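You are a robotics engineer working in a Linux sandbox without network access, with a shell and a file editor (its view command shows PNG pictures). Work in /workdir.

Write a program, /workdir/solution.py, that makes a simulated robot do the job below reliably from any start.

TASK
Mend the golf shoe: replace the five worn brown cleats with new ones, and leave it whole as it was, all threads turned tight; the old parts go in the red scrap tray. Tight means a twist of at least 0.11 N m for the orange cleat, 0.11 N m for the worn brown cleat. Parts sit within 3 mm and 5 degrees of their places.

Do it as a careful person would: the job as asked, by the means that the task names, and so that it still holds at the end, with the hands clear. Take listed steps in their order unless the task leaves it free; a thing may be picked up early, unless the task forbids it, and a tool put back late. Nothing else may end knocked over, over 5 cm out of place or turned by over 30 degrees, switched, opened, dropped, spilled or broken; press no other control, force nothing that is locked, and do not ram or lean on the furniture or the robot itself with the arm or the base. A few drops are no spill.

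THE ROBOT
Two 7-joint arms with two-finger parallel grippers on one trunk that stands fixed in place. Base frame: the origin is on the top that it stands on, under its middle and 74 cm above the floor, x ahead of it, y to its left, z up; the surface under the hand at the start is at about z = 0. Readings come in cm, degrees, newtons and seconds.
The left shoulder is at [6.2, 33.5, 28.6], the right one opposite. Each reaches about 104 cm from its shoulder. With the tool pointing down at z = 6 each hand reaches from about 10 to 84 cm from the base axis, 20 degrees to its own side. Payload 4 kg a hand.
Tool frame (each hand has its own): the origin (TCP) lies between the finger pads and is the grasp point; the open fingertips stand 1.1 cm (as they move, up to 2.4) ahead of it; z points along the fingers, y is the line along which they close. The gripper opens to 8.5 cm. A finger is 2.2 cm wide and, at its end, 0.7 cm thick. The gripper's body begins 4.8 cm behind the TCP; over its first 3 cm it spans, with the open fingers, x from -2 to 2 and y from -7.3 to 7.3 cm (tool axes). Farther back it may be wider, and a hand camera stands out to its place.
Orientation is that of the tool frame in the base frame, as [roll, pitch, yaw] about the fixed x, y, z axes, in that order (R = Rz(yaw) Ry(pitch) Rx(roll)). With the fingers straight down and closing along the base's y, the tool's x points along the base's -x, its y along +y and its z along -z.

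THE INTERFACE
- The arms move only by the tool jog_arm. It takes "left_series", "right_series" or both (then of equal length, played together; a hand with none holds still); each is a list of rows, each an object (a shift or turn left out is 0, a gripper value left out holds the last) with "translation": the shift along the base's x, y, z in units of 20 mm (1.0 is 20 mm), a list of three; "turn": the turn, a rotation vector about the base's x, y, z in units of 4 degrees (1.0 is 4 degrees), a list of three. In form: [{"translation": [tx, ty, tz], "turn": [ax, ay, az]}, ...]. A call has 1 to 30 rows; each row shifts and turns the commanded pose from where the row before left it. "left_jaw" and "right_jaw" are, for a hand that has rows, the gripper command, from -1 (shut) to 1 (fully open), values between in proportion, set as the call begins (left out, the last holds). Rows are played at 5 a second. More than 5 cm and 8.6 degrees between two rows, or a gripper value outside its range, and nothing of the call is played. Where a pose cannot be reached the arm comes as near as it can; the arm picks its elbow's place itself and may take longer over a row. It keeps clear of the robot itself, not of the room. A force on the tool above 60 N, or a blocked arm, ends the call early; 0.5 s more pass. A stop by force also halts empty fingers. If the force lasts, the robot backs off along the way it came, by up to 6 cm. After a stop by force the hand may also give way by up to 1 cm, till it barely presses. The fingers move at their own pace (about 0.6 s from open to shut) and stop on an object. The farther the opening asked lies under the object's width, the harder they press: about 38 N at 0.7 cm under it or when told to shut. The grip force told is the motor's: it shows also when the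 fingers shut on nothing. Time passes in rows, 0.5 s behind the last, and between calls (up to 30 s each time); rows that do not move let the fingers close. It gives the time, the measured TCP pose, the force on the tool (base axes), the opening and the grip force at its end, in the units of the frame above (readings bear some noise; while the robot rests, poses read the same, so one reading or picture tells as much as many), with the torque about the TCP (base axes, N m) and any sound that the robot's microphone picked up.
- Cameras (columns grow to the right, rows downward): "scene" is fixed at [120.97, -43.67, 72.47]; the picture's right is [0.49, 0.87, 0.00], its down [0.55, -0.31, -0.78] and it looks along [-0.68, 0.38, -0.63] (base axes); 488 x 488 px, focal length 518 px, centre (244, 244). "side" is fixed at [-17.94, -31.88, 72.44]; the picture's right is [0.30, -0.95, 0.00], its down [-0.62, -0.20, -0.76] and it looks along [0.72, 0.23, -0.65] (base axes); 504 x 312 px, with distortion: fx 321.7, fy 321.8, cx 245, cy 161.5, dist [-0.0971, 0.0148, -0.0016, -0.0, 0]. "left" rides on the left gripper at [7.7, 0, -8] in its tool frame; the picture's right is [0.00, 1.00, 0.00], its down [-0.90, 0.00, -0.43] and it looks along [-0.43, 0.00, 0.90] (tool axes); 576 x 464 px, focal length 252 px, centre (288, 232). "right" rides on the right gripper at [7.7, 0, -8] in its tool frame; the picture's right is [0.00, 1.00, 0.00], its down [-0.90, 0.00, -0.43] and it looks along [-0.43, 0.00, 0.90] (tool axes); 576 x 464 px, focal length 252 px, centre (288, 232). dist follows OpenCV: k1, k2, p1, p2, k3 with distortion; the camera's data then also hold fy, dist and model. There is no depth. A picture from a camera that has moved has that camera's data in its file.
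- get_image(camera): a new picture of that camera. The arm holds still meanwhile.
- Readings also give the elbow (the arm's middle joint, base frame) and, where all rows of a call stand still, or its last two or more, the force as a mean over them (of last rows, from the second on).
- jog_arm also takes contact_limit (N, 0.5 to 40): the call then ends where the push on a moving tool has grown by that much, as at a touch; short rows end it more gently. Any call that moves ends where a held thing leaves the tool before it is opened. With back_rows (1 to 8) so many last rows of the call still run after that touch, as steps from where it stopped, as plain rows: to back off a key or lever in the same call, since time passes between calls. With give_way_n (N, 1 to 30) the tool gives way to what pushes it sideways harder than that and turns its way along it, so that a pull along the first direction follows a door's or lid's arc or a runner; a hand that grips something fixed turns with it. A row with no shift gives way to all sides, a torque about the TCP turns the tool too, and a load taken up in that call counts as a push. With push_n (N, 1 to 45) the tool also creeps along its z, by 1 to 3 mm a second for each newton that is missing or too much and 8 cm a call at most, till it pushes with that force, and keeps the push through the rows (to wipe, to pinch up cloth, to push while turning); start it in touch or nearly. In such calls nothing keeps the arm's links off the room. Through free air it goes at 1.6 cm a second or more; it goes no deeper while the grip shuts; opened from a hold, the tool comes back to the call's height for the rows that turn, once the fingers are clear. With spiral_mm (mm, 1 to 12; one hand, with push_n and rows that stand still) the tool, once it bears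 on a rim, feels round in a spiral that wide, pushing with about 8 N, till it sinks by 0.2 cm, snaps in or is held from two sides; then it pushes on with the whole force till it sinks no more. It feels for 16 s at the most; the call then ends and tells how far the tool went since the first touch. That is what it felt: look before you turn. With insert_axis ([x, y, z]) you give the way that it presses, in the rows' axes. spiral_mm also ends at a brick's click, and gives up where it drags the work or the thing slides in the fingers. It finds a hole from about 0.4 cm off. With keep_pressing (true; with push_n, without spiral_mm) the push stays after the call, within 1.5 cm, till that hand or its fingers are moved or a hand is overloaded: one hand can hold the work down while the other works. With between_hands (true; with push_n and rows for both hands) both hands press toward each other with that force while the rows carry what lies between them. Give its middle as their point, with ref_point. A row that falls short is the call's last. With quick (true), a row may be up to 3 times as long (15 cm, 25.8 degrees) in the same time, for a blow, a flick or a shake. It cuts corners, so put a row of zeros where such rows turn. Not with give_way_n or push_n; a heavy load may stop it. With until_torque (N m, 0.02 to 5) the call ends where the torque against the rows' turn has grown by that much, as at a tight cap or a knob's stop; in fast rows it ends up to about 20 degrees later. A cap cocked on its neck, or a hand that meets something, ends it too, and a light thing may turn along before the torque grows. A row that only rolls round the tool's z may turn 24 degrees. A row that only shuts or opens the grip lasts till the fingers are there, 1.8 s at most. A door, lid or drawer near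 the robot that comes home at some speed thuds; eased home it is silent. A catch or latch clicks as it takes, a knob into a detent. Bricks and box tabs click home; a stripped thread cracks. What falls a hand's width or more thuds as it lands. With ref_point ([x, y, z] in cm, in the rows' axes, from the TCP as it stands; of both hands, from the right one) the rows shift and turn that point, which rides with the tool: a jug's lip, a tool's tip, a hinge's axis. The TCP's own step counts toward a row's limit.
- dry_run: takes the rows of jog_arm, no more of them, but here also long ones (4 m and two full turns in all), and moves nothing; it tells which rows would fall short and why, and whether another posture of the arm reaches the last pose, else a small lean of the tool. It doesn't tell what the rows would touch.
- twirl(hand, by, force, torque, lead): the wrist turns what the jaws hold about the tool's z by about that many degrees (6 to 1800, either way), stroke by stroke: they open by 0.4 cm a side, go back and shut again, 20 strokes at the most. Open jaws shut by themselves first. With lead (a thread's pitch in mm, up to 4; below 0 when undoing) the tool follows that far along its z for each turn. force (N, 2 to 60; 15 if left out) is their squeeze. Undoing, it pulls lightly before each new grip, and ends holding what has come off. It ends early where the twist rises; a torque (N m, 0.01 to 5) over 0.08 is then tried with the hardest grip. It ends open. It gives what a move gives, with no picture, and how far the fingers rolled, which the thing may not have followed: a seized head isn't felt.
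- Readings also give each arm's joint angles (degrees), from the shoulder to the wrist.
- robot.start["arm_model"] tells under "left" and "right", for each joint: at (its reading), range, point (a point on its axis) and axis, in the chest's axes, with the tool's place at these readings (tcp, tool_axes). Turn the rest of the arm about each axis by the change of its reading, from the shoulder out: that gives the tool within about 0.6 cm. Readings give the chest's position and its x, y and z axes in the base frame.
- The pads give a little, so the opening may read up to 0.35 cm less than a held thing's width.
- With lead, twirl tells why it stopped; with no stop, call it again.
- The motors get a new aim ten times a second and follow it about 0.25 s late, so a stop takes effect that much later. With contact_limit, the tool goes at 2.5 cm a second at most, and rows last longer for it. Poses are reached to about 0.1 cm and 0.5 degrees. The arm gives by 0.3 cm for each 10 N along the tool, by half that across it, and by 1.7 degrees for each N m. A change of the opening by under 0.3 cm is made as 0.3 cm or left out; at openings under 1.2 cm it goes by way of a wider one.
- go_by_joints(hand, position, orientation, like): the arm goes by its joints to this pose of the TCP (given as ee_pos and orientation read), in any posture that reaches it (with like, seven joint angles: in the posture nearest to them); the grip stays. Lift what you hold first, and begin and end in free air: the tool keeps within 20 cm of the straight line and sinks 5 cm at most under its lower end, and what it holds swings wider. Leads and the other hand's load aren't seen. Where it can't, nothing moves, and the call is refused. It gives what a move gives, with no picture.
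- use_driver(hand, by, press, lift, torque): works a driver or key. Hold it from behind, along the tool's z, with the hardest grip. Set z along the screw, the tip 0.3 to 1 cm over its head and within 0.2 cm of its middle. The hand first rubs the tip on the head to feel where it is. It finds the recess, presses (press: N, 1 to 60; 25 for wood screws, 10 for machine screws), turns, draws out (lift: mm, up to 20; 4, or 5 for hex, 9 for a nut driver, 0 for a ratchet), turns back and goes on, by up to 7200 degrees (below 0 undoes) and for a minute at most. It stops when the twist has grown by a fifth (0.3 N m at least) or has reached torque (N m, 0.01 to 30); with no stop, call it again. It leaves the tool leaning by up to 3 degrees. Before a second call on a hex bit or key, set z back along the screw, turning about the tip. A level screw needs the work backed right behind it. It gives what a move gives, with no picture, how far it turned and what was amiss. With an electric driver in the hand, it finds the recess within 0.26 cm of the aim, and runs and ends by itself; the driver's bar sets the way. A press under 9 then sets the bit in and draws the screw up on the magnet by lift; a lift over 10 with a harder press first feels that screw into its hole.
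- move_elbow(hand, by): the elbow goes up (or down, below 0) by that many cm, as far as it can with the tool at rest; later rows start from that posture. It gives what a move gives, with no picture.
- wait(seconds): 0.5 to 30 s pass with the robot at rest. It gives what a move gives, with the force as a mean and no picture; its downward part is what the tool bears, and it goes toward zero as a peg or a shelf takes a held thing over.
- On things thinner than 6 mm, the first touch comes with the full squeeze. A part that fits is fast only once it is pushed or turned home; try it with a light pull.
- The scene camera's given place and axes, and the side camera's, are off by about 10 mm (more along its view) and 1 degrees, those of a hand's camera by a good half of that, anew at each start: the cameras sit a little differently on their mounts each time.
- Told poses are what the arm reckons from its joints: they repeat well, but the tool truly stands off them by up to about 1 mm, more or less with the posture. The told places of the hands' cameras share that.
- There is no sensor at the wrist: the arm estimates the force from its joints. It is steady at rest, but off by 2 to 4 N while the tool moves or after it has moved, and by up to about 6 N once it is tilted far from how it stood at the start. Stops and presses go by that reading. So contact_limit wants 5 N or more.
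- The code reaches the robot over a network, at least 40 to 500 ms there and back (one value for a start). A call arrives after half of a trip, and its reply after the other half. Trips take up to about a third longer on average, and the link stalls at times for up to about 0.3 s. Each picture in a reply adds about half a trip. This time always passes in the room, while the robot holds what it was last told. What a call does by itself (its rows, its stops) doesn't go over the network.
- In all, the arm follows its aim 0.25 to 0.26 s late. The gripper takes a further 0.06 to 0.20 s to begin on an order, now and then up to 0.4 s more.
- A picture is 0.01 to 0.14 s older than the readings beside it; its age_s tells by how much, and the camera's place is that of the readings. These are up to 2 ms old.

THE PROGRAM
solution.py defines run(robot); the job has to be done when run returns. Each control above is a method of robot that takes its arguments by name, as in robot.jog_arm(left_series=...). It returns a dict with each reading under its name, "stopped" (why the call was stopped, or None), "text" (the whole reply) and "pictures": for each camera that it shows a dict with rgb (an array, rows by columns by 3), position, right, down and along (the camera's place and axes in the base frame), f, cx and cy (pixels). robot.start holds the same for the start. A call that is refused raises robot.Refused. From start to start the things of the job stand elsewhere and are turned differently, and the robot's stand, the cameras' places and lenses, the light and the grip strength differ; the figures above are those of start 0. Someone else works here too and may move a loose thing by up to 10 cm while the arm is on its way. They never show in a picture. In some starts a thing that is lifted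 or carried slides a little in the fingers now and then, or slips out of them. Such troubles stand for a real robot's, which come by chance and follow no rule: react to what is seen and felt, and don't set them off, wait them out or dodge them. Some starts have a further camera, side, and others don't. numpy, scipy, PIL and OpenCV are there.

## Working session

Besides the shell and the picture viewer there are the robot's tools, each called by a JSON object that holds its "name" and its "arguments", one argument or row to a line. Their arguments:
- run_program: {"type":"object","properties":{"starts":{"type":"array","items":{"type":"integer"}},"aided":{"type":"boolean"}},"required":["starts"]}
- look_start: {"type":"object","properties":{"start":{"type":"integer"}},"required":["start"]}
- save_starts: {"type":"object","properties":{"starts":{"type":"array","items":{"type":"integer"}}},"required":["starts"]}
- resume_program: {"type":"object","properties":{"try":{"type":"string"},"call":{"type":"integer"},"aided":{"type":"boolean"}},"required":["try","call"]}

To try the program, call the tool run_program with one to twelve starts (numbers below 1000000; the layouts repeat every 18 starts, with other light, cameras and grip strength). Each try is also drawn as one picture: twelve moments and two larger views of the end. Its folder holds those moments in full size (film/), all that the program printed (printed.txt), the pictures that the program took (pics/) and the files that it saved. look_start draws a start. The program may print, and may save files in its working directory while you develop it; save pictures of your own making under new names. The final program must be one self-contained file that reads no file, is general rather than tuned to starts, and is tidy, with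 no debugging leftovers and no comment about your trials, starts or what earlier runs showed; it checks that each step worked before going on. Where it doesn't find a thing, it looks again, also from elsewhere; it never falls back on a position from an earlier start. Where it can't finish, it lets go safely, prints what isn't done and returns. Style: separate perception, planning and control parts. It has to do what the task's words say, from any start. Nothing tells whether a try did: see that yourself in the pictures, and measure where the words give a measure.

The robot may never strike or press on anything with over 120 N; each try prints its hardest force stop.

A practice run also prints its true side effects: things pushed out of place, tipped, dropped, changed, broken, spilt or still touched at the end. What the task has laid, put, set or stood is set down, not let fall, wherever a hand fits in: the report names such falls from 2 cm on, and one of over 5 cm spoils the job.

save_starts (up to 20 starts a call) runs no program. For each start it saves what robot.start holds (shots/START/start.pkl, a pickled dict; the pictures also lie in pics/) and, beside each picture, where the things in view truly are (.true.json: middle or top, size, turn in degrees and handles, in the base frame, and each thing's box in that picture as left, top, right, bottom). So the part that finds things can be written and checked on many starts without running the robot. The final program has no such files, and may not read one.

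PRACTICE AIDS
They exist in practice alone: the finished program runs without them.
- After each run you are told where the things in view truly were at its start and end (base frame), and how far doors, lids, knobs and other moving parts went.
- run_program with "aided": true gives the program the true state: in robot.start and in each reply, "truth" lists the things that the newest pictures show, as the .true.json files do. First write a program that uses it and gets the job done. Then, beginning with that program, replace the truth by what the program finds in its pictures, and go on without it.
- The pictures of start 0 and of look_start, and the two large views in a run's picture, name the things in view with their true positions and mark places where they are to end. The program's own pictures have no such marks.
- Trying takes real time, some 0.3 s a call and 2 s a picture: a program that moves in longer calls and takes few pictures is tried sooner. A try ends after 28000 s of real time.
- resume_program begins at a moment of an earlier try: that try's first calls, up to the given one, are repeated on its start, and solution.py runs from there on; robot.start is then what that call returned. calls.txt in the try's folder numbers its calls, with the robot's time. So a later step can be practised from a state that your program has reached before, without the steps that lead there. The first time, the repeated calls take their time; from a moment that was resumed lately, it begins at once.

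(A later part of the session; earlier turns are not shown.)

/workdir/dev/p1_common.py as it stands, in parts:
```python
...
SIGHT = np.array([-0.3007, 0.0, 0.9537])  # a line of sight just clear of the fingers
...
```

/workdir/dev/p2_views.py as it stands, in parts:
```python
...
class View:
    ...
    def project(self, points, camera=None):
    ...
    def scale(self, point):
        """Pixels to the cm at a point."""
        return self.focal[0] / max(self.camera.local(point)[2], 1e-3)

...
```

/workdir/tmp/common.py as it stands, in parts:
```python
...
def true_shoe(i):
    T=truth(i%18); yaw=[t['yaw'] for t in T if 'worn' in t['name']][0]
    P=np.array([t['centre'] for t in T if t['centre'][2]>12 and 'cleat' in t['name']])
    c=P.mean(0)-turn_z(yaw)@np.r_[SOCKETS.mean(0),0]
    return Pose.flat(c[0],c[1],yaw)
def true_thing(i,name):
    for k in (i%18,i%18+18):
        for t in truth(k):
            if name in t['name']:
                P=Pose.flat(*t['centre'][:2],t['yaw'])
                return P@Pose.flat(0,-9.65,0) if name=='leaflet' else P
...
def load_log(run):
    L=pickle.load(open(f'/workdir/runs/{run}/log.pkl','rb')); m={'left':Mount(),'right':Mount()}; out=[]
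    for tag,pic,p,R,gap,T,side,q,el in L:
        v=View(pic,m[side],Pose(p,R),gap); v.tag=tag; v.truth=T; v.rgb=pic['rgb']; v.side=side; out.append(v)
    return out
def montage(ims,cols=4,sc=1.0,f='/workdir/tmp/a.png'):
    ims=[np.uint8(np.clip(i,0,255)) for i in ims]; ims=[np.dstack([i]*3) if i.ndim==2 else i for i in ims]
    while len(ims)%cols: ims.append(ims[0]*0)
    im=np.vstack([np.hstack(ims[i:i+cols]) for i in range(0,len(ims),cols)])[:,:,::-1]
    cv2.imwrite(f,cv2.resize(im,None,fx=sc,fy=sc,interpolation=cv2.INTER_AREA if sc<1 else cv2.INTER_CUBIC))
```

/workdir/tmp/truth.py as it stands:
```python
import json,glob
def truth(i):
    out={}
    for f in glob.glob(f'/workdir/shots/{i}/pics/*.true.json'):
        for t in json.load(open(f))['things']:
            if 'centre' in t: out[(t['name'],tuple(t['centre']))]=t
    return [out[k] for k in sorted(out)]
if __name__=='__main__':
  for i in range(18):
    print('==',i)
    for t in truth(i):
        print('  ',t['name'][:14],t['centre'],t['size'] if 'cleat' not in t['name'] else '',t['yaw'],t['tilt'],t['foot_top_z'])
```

View /workdir/tmp/a.png

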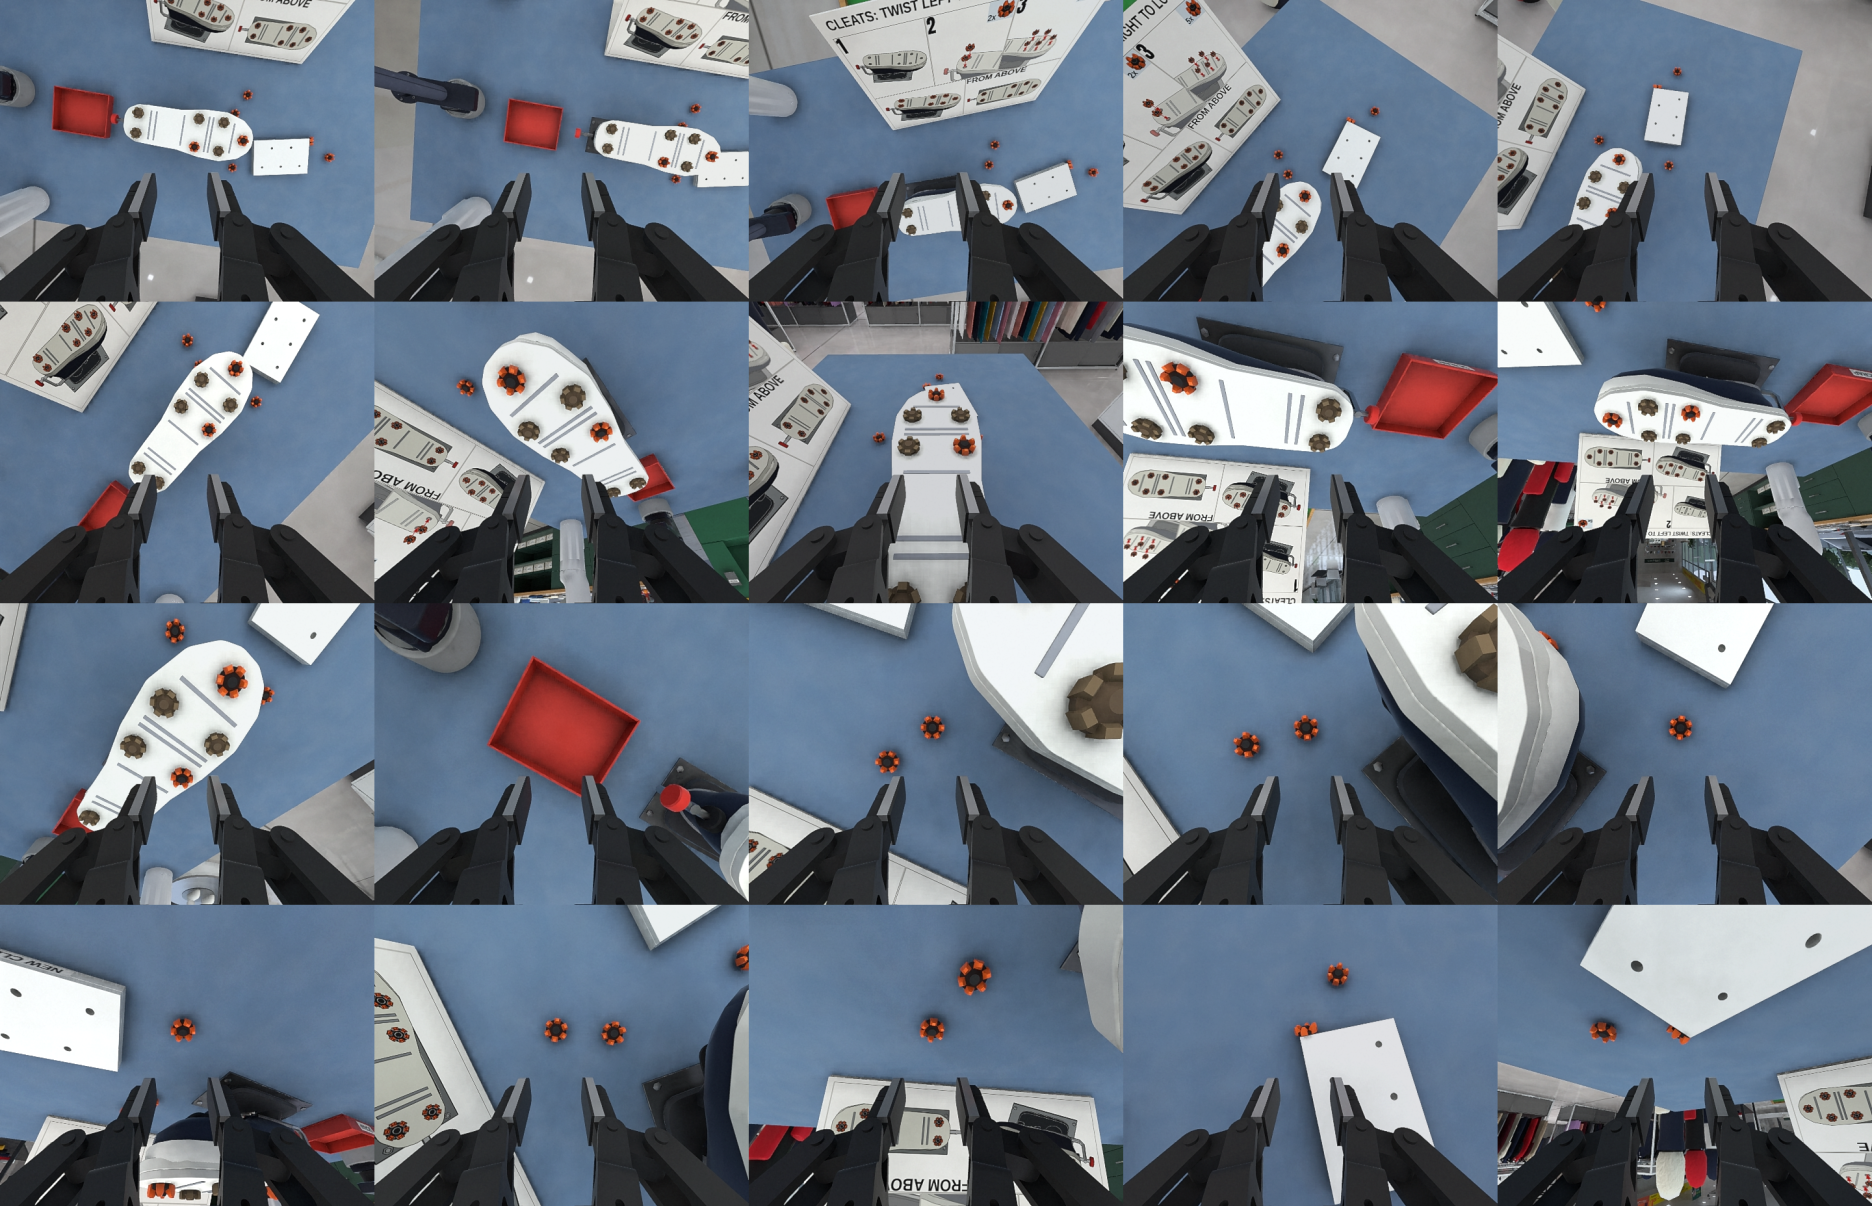

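{"name": "run_program", "arguments": {
  "starts": [28,4,32,38,47,55],
  "aided": true
}}

```text
start 28: the program ran to its end; ended at 104 s after 63 calls; force stops 0; side effects: none; picture: runs/012_start28/film.png
truly, at the start (base frame, cm): orange cleat middle [40.1, -42.5, 0.7], turned 134.0 degrees; orange cleat middle [26.5, -41.8, 0.7], turned 97.0 degrees; orange cleat middle [28.4, -27.0, 12.7], turned -90.0 degrees; orange cleat middle [21.0, -48.7, 0.7], turned 22.0 degrees; orange cleat middle [25.7, -18.0, 0.7], turned 108.0 degrees; orange cleat middle [19.7, -58.1, 0.7], turned 41.0 degrees; orange cleat middle [31.5, -37.4, 12.7], turned -90.0 degrees; worn brown cleat middle [29.3, -13.8, 12.7], turned -90.0 degrees; worn brown cleat middle [33.7, -13.8, 12.7], turned -90.0 degrees; worn brown cleat middle [34.6, -27.0, 12.7], turned -90.0 degrees; worn brown cleat middle [28.3, -32.5, 12.7], turned -90.0 degrees; worn brown cleat middle [34.7, -32.5, 12.7], turned -90.0 degrees; red scrap tray top [31.5, 5.0, 0.4], turned -90.0 degrees; leaflet middle [58.0, -23.9, 13.3], turned -101.0 degrees; white cleat holder middle [31.5, -53.0, 0.9], turned -90.0 degrees; red scrap tray middle [31.5, 5.0, 1.5], turned -90.0 degrees
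truly, at the end (base frame, cm): orange cleat middle [40.1, -42.5, 0.7], turned 134.0 degrees; orange cleat middle [26.5, -41.8, 0.7], turned 97.0 degrees; orange cleat middle [28.4, -27.0, 12.7], turned -90.0 degrees; orange cleat middle [21.0, -48.7, 0.7], turned 22.0 degrees; orange cleat middle [19.7, -58.1, 0.7], turned 41.0 degrees; orange cleat middle [31.5, -37.4, 12.7], turned -90.0 degrees; worn brown cleat middle [29.3, -13.8, 12.7], turned -90.0 degrees; worn brown cleat middle [33.7, -13.8, 12.7], turned -90.0 degrees; worn brown cleat middle [34.6, -27.0, 12.7], turned -90.0 degrees; worn brown cleat middle [28.3, -32.5, 12.7], turned -90.0 degrees; worn brown cleat middle [34.7, -32.5, 12.7], turned -90.0 degrees; red scrap tray top [31.5, 5.0, 0.4], turned -90.0 degrees; white cleat holder middle [31.5, -53.0, 0.9], turned -90.0 degrees; leaflet middle [58.0, -23.9, 13.3], turned -101.0 degrees
shoe [ 33.34339028 -24.66544588   0.        ] -90.48210009057135 0.9058706335132595
parked left [27.35 54.18 38.58] [-15.2  -2.8  28.3  94.5   1.3  88.2 118.5]
shoe [ 30.7 -25.5   0. ] -90 0.78
leaflet [ 48.  -22.1   0. ] -100 0.68
holder [ 30.6 -52.8   0. ] 91 0.87
tray [30.9  3.9  0. ] 90 0.86
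true leaflet [ 48.5 -22.1   0. ] -101
no view loose

start 4: the program ran to its end; ended at 112 s after 74 calls; force stops 0; side effects: none; picture: runs/012_start4/film.png
truly, at the start (base frame, cm): orange cleat middle [54.8, 5.2, 0.7], turned -171.0 degrees; orange cleat middle [75.8, -11.5, 0.7], turned -3.0 degrees; orange cleat middle [47.0, -6.6, 12.7], turned 0.0 degrees; orange cleat middle [60.7, -17.7, 2.0], turned -124.0 degrees; orange cleat middle [47.4, 5.4, 0.7], turned 143.0 degrees; orange cleat middle [85.7, -2.6, 0.7], turned -153.0 degrees; orange cleat middle [57.4, -3.5, 12.7], turned 0.0 degrees; worn brown cleat middle [33.8, -5.7, 12.7], turned 0.0 degrees; worn brown cleat middle [33.8, -1.3, 12.7], turned 0.0 degrees; worn brown cleat middle [47.0, -0.4, 12.7], turned 0.0 degrees; worn brown cleat middle [52.5, -6.7, 12.7], turned 0.0 degrees; worn brown cleat middle [52.5, -0.3, 12.7], turned 0.0 degrees; red scrap tray top [15.0, -3.5, 0.4], turned 0.0 degrees; leaflet middle [35.0, 22.9, 13.3], turned 7.0 degrees; white cleat holder middle [65.4, -13.7, 0.9], turned 14.0 degrees
truly, at the end (base frame, cm): orange cleat middle [54.8, 5.2, 0.7], turned -171.0 degrees; orange cleat middle [75.8, -11.5, 0.7], turned -3.0 degrees; orange cleat middle [47.0, -6.6, 12.7], turned 0.0 degrees; orange cleat middle [60.7, -17.7, 2.0], turned -124.0 degrees; orange cleat middle [47.4, 5.4, 0.7], turned 143.0 degrees; orange cleat middle [85.7, -2.6, 0.7], turned -153.0 degrees; orange cleat middle [57.4, -3.5, 12.7], turned 0.0 degrees; worn brown cleat middle [33.8, -5.7, 12.7], turned 0.0 degrees; worn brown cleat middle [33.8, -1.3, 12.7], turned 0.0 degrees; worn brown cleat middle [47.0, -0.4, 12.7], turned 0.0 degrees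; worn brown cleat middle [52.5, -6.7, 12.7], turned 0.0 degrees; worn brown cleat middle [52.5, -0.3, 12.7], turned 0.0 degrees; red scrap tray top [15.0, -3.5, 0.4], turned 0.0 degrees; white cleat holder middle [65.4, -13.7, 0.9], turned 14.0 degrees
shoe [45.42729393 -4.72070245  0.        ] -0.21552705595257693 0.86162663751185
parked left [27.27 54.2  38.66] [-18.   -3.1  25.7  94.7   1.2  87.9 118.6]
shoe [44.5 -3.9  0. ] 1 0.84
leaflet [36.3 13.2  0. ] 7 0.73
holder [ 64.8 -14.    0. ] 13 0.81
tray [14.7 -3.4  0. ] 0 0.84
true leaflet [36.2 13.3  0. ] 7
  elbow 3.4 -> 0.4 moved 0.08
  elbow 6.7 -> 0.6 moved 0.09

start 32: the program ran to its end; ended at 125 s after 73 calls; force stops 0; side effects: none; picture: runs/012_start32/film.png
truly, at the start (base frame, cm): orange cleat middle [59.9, -13.9, 0.7], turned 38.0 degrees; orange cleat middle [88.1, 0.2, 0.7], turned -37.0 degrees; orange cleat middle [52.0, -6.6, 12.7], turned 0.0 degrees; orange cleat middle [77.1, 7.4, 0.7], turned 3.0 degrees; orange cleat middle [73.2, -3.9, 0.7], turned -16.0 degrees; orange cleat middle [55.4, 7.6, 0.7], turned -152.0 degrees; orange cleat middle [62.4, -3.5, 12.7], turned 0.0 degrees; worn brown cleat middle [38.8, -5.7, 12.7], turned 0.0 degrees; worn brown cleat middle [38.8, -1.3, 12.7], turned 0.0 degrees; worn brown cleat middle [52.0, -0.4, 12.7], turned 0.0 degrees; worn brown cleat middle [57.5, -6.7, 12.7], turned 0.0 degrees; worn brown cleat middle [57.5, -0.3, 12.7], turned 0.0 degrees; red scrap tray top [20.0, -3.5, 0.4], turned 0.0 degrees; leaflet middle [55.9, 24.2, 13.3], turned -4.0 degrees; red scrap tray middle [20.0, -3.5, 1.5], turned 0.0 degrees
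truly, at the end (base frame, cm): orange cleat middle [59.9, -13.9, 0.7], turned 38.0 degrees; orange cleat middle [88.1, 0.2, 0.7], turned -37.0 degrees; orange cleat middle [52.0, -6.6, 12.7], turned 0.0 degrees; orange cleat middle [77.1, 7.4, 0.7], turned 3.0 degrees; orange cleat middle [73.2, -3.9, 0.7], turned -16.0 degrees; orange cleat middle [55.4, 7.6, 0.7], turned -152.0 degrees; orange cleat middle [62.4, -3.5, 12.7], turned 0.0 degrees; worn brown cleat middle [38.8, -5.7, 12.7], turned 0.0 degrees; worn brown cleat middle [38.8, -1.3, 12.7], turned 0.0 degrees; worn brown cleat middle [52.0, -0.4, 12.7], turned 0.0 degrees; worn brown cleat middle [57.5, -6.7, 12.7], turned 0.0 degrees; worn brown cleat middle [57.5, -0.3, 12.7], turned 0.0 degrees; red scrap tray top [20.0, -3.5, 0.4], turned 0.0 degrees; white cleat holder middle [77.8, -11.0, 0.9], turned 27.0 degrees; leaflet middle [55.9, 24.2, 13.3], turned -4.0 degrees
shoe [49.58911572 -3.66775398  0.        ] 0.10783863783308674 0.9172889436711664
parked left [27.15 54.24 38.56] [-25.3  -2.6  19.2  94.5   0.7  88.  119.3]
shoe [49.4 -3.4  0. ] 0 0.92
leaflet [54.4 15.   0. ] -4 0.76
holder [ 77.2 -10.7   0. ] 27 0.85
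tray [19.3 -3.2  0. ] 0 0.93
true leaflet [55.2 14.6  0. ] -4
  elbow 6.5 -> 0.5 moved 0.04
  elbow 8.8 -> 0.4 moved 0.15
loose [84.8  0.2  9.4] [ 32.   69.1  13.2  37.4   6.7  43.5 145.6]

start 38: the program ran to its end; ended at 104 s after 71 calls; force stops 0; side effects: none; picture: runs/012_start38/film.png
truly, at the start (base frame, cm): orange cleat middle [45.9, -12.9, 0.7], turned 134.0 degrees; orange cleat middle [81.9, 7.7, 0.7], turned -19.0 degrees; orange cleat middle [52.0, -6.6, 12.7], turned 0.0 degrees; orange cleat middle [72.3, -12.2, 0.7], turned -81.0 degrees; orange cleat middle [46.0, 4.2, 0.7], turned 145.0 degrees; orange cleat middle [67.6, -9.6, 0.7], turned -89.0 degrees; orange cleat middle [62.4, -3.5, 12.7], turned 0.0 degrees; worn brown cleat middle [38.8, -5.7, 12.7], turned 0.0 degrees; worn brown cleat middle [38.8, -1.3, 12.7], turned 0.0 degrees; worn brown cleat middle [52.0, -0.4, 12.7], turned 0.0 degrees; worn brown cleat middle [57.5, -6.7, 12.7], turned 0.0 degrees; worn brown cleat middle [57.5, -0.3, 12.7], turned 0.0 degrees; red scrap tray top [20.0, -3.5, 0.4], turned 0.0 degrees; leaflet middle [41.1, 21.0, 13.3], turned -4.0 degrees; red scrap tray middle [20.0, -3.5, 1.5], turned 0.0 degrees
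truly, at the end (base frame, cm): orange cleat middle [45.9, -12.9, 0.7], turned 134.0 degrees; orange cleat middle [81.9, 7.7, 0.7], turned -19.0 degrees; orange cleat middle [52.0, -6.6, 12.7], turned 0.0 degrees; orange cleat middle [72.3, -12.2, 0.7], turned -81.0 degrees; orange cleat middle [46.0, 4.2, 0.7], turned 145.0 degrees; orange cleat middle [67.6, -9.6, 0.7], turned -89.0 degrees; orange cleat middle [62.4, -3.5, 12.7], turned 0.0 degrees; worn brown cleat middle [38.8, -5.7, 12.7], turned 0.0 degrees; worn brown cleat middle [38.8, -1.3, 12.7], turned 0.0 degrees; worn brown cleat middle [52.0, -0.4, 12.7], turned 0.0 degrees; worn brown cleat middle [57.5, -6.7, 12.7], turned 0.0 degrees; worn brown cleat middle [57.5, -0.3, 12.7], turned 0.0 degrees; red scrap tray top [20.0, -3.5, 0.4], turned 0.0 degrees; white cleat holder middle [78.0, -3.5, 0.9], turned 0.0 degrees; leaflet middle [41.1, 21.0, 13.3], turned -4.0 degrees
shoe [52.33901725 -2.67551076  0.        ] -0.3695438086222666 0.9376553808559246
parked left [27.18 54.2  38.54] [-19.6  -3.1  24.   94.8   1.4  87.7 118.5]
shoe [50.4 -4.   0. ] -1 0.81
leaflet [41.6 11.4  0. ] -5 0.71
holder [77.9 -4.3  0. ] 178 0.86
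tray [21.  -3.5  0. ] -1 0.92
true leaflet [40.4 11.4  0. ] -4

start 47: the program ran to its end; ended at 112 s after 74 calls; force stops 0; side effects: none; picture: runs/012_start47/film.png
truly, at the start (base frame, cm): orange cleat middle [94.0, 4.2, 0.7], turned 43.0 degrees; orange cleat middle [54.6, 5.2, 0.7], turned -172.0 degrees; orange cleat middle [57.0, -6.6, 12.7], turned 0.0 degrees; orange cleat middle [96.6, -4.2, 0.7], turned 29.0 degrees; orange cleat middle [85.6, 8.4, 0.7], turned -159.0 degrees; orange cleat middle [65.6, 3.2, 0.7], turned 85.0 degrees; orange cleat middle [67.4, -3.5, 12.7], turned 0.0 degrees; worn brown cleat middle [43.8, -5.7, 12.7], turned 0.0 degrees; worn brown cleat middle [43.8, -1.3, 12.7], turned 0.0 degrees; worn brown cleat middle [57.0, -0.4, 12.7], turned 0.0 degrees; worn brown cleat middle [62.5, -6.7, 12.7], turned 0.0 degrees; worn brown cleat middle [62.5, -0.3, 12.7], turned 0.0 degrees; red scrap tray top [25.0, -3.5, 0.4], turned 0.0 degrees; leaflet middle [59.6, 28.8, 13.3], turned 4.0 degrees; red scrap tray middle [25.0, -3.5, 1.5], turned 0.0 degrees
truly, at the end (base frame, cm): orange cleat middle [94.0, 4.2, 0.7], turned 43.0 degrees; orange cleat middle [54.6, 5.2, 0.7], turned -172.0 degrees; orange cleat middle [57.0, -6.6, 12.7], turned 0.0 degrees; orange cleat middle [96.6, -4.2, 0.7], turned 29.0 degrees; orange cleat middle [85.6, 8.4, 0.7], turned -159.0 degrees; orange cleat middle [65.6, 3.2, 0.7], turned 85.0 degrees; orange cleat middle [67.4, -3.5, 12.7], turned 0.0 degrees; worn brown cleat middle [43.8, -5.7, 12.7], turned 0.0 degrees; worn brown cleat middle [43.8, -1.3, 12.7], turned 0.0 degrees; worn brown cleat middle [57.0, -0.4, 12.7], turned 0.0 degrees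; worn brown cleat middle [62.5, -6.7, 12.7], turned 0.0 degrees; worn brown cleat middle [62.5, -0.3, 12.7], turned 0.0 degrees; red scrap tray top [25.0, -3.5, 0.4], turned 0.0 degrees; white cleat holder middle [83.0, -3.5, 0.9], turned 0.0 degrees; leaflet middle [59.6, 28.8, 13.3], turned 4.0 degrees
shoe [55.22534423 -3.09228462  0.        ] 0.4239003049496781 0.9604839567438315
parked left [27.16 54.26 38.6 ] [-4.810e+01 -1.700e+00 -2.600e+00  9.380e+01 -1.000e-01  8.810e+01
  1.202e+02]
shoe [55.8 -4.4  0. ] 0 0.87
leaflet [60.8 18.1  0. ] 6 0.74
holder [83.2 -4.3  0. ] 0 0.84
tray [26.3 -4.4  0. ] 1 0.95
true leaflet [60.3 19.2  0. ] 4
  elbow 9.0 -> 0.6 moved 0.05
short None [78.68  5.97  8.16] [78.61604002  5.85804645  7.85054013] [ 24.1  63.1 -15.2  56.1  35.5  30.  -32.4]
short None [82.01  8.27  9.16] [82.21598262  8.4         9.52083787] [ 29.2  76.1 -32.   26.7  59.1  56.8 126.5]

start 55: the program ran to its end; ended at 90 s after 71 calls; force stops 0; side effects: none; picture: runs/012_start55/film.png
truly, at the start (base frame, cm): orange cleat middle [23.2, 8.9, 0.7], turned 125.0 degrees; orange cleat middle [23.2, 16.1, 0.7], turned 123.0 degrees; orange cleat middle [48.0, 6.6, 12.7], turned -180.0 degrees; orange cleat middle [32.0, -4.4, 0.7], turned -122.0 degrees; orange cleat middle [50.3, -8.0, 0.7], turned -50.0 degrees; orange cleat middle [32.5, 3.8, 0.7], turned 1.0 degrees; orange cleat middle [37.6, 3.5, 12.7], turned -180.0 degrees; worn brown cleat middle [61.2, 5.7, 12.7], turned -180.0 degrees; worn brown cleat middle [61.2, 1.3, 12.7], turned -180.0 degrees; worn brown cleat middle [48.0, 0.4, 12.7], turned -180.0 degrees; worn brown cleat middle [42.5, 6.7, 12.7], turned -180.0 degrees; worn brown cleat middle [42.5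, 0.3, 12.7], turned -180.0 degrees; red scrap tray top [80.0, 3.5, 0.4], turned -180.0 degrees; leaflet middle [59.7, -22.4, 13.3], turned 180.0 degrees
truly, at the end (base frame, cm): orange cleat middle [23.2, 8.9, 0.7], turned 125.0 degrees; orange cleat middle [23.2, 16.1, 0.7], turned 123.0 degrees; orange cleat middle [48.0, 6.6, 12.7], turned -180.0 degrees; orange cleat middle [32.0, -4.4, 0.7], turned -122.0 degrees; orange cleat middle [50.3, -8.0, 0.7], turned -50.0 degrees; orange cleat middle [32.5, 3.8, 0.7], turned 1.0 degrees; orange cleat middle [37.6, 3.5, 12.7], turned -180.0 degrees; worn brown cleat middle [61.2, 5.7, 12.7], turned -180.0 degrees; worn brown cleat middle [61.2, 1.3, 12.7], turned -180.0 degrees; worn brown cleat middle [48.0, 0.4, 12.7], turned -180.0 degrees; worn brown cleat middle [42.5, 6.7, 12.7], turned -180.0 degrees; worn brown cleat middle [42.5, 0.3, 12.7], turned -180.0 degrees; red scrap tray top [80.0, 3.5, 0.4], turned -180.0 degrees; leaflet middle [59.7, -22.4, 13.3], turned 180.0 degrees; white cleat holder middle [19.0, 2.1, 0.9], turned 179.0 degrees; red scrap tray middle [80.0, 3.5, 1.5], turned -180.0 degrees
shoe [49.78630616  4.11577958  0.        ] -179.71111261616244 0.8795563198269271
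parked right [ 27.16 -54.28  38.57] [-56.4  -1.6 -10.4  93.6  -0.4  88.  120.9]
shoe [50.4  4.2  0. ] -180 0.89
leaflet [ 60.2 -12.4   0. ] -179 0.68
holder [19.4  2.7  0. ] 179 0.96
tray [80.6  4.3  0. ] 1 0.85
true leaflet [ 59.7 -12.7   0. ] 180
  elbow 3.2 -> 0.5 moved 0.05
```

```bash
cd /workdir && cat >> tmp/common.py <<'E'
RUNS=['011_start0','011_start17','011_start10','012_start28','012_start4','012_start32','012_start38','012_start47','012_start55']
def crop(v,p,r=2.2,n=120,im=None):
    u=v.project(np.array(p,float)); h=r*v.scale(np.array(p,float))
    M=np.array([[2*h/n,0,u[0]-h],[0,2*h/n,u[1]-h]])
    return cv2.warpAffine(v.image if im is None else im,M,(n,n),flags=cv2.INTER_CUBIC|cv2.WARP_INVERSE_MAP)
E
python3 - <<'E'
exec(open('/workdir/tmp/common.py').read())
ims=[]
for run in RUNS:
    V=load_log(run); i=int(run.split('start')[1]); sh=true_shoe(i)
    cal=[v for v in V if v.tag=='cal']; row=[]
    row.append(crop(cal[-1],sh((7.5,3.2,13)),3)); row.append(crop(cal[-1],sh((2,-3.1,13)),3)); row.append(crop(cal[2],sh((7.5,3.2,13)),3))
    t=[v for v in V if v.tag=='tray'][0]; row.append(crop(t,true_thing(i,'tray').p,9))
    for v in [v for v in V if v.tag=='loose']: row.append(crop(v,v.camera.p+v.tool.R@SIGHT*18.5,3))
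    ims+=(row+[row[0]*0]*3)[:14]
montage(ims,14,1.1)
E
```

```text
Traceback (most recent call last):
  File "<stdin>", line 7, in <module>
AttributeError: 'NoneType' object has no attribute 'p'
```

View /workdir/tmp/a.png

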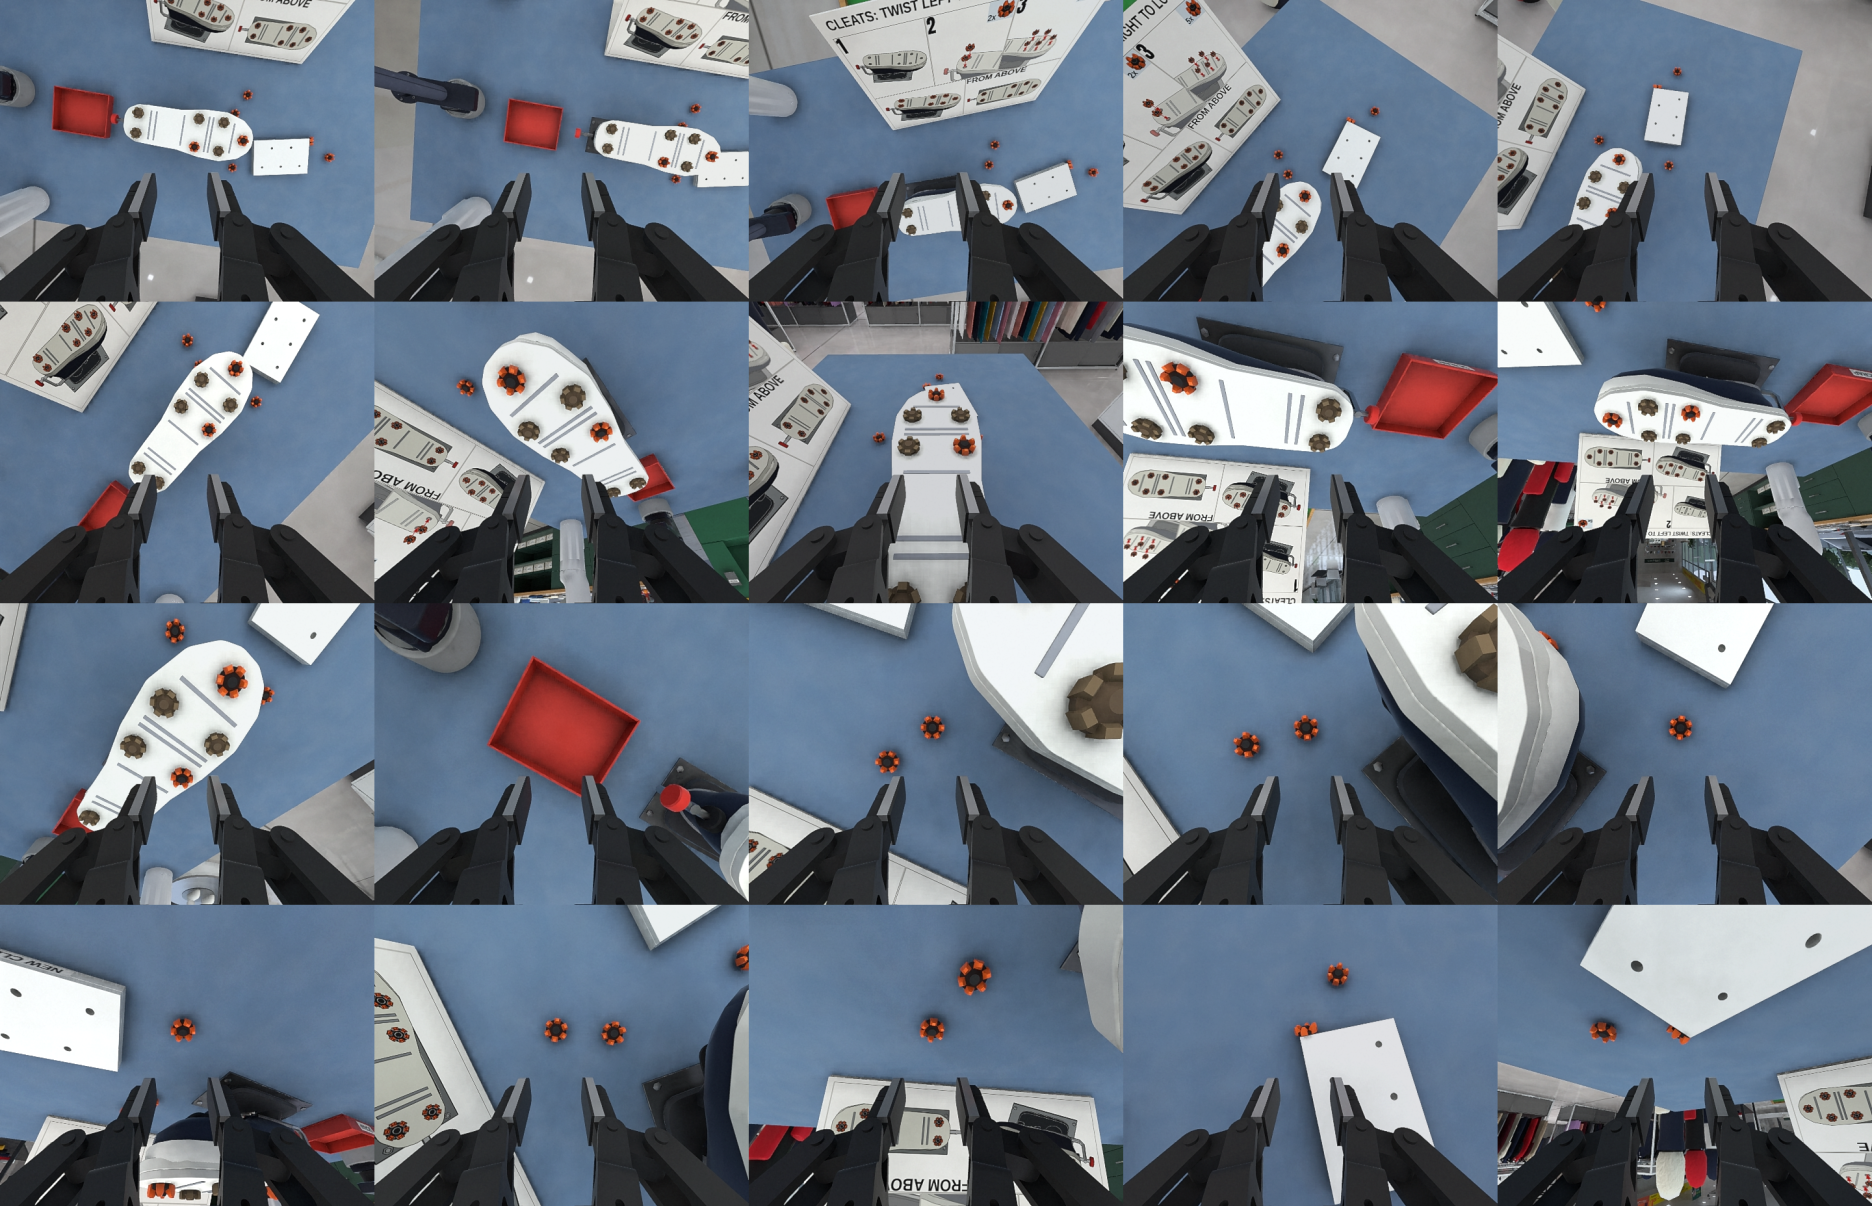

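```bash
cd /workdir && python3 - <<'E'
exec(open('/workdir/tmp/common.py').read())
ims=[]
for run in RUNS:
    V=load_log(run); i=int(run.split('start')[1]); sh=true_shoe(i)
    cal=[v for v in V if v.tag=='cal']; row=[]
    row.append(crop(cal[-1],sh((7.5,3.2,13)),3)); row.append(crop(cal[-1],sh((2,-3.1,13)),3)); row.append(crop(cal[2],sh((7.5,3.2,13)),3))
    t=[v for v in V if v.tag=='tray'][0]; row.append(crop(t,sh((-30,0,1)),9))
    for v in [v for v in V if v.tag=='loose']: row.append(crop(v,v.camera.p+v.tool.R@SIGHT*18.5,3))
    ims+=(row+[row[0]*0]*3)[:14]
montage(ims,14,1.1)
E
```

```text
(no output)
```

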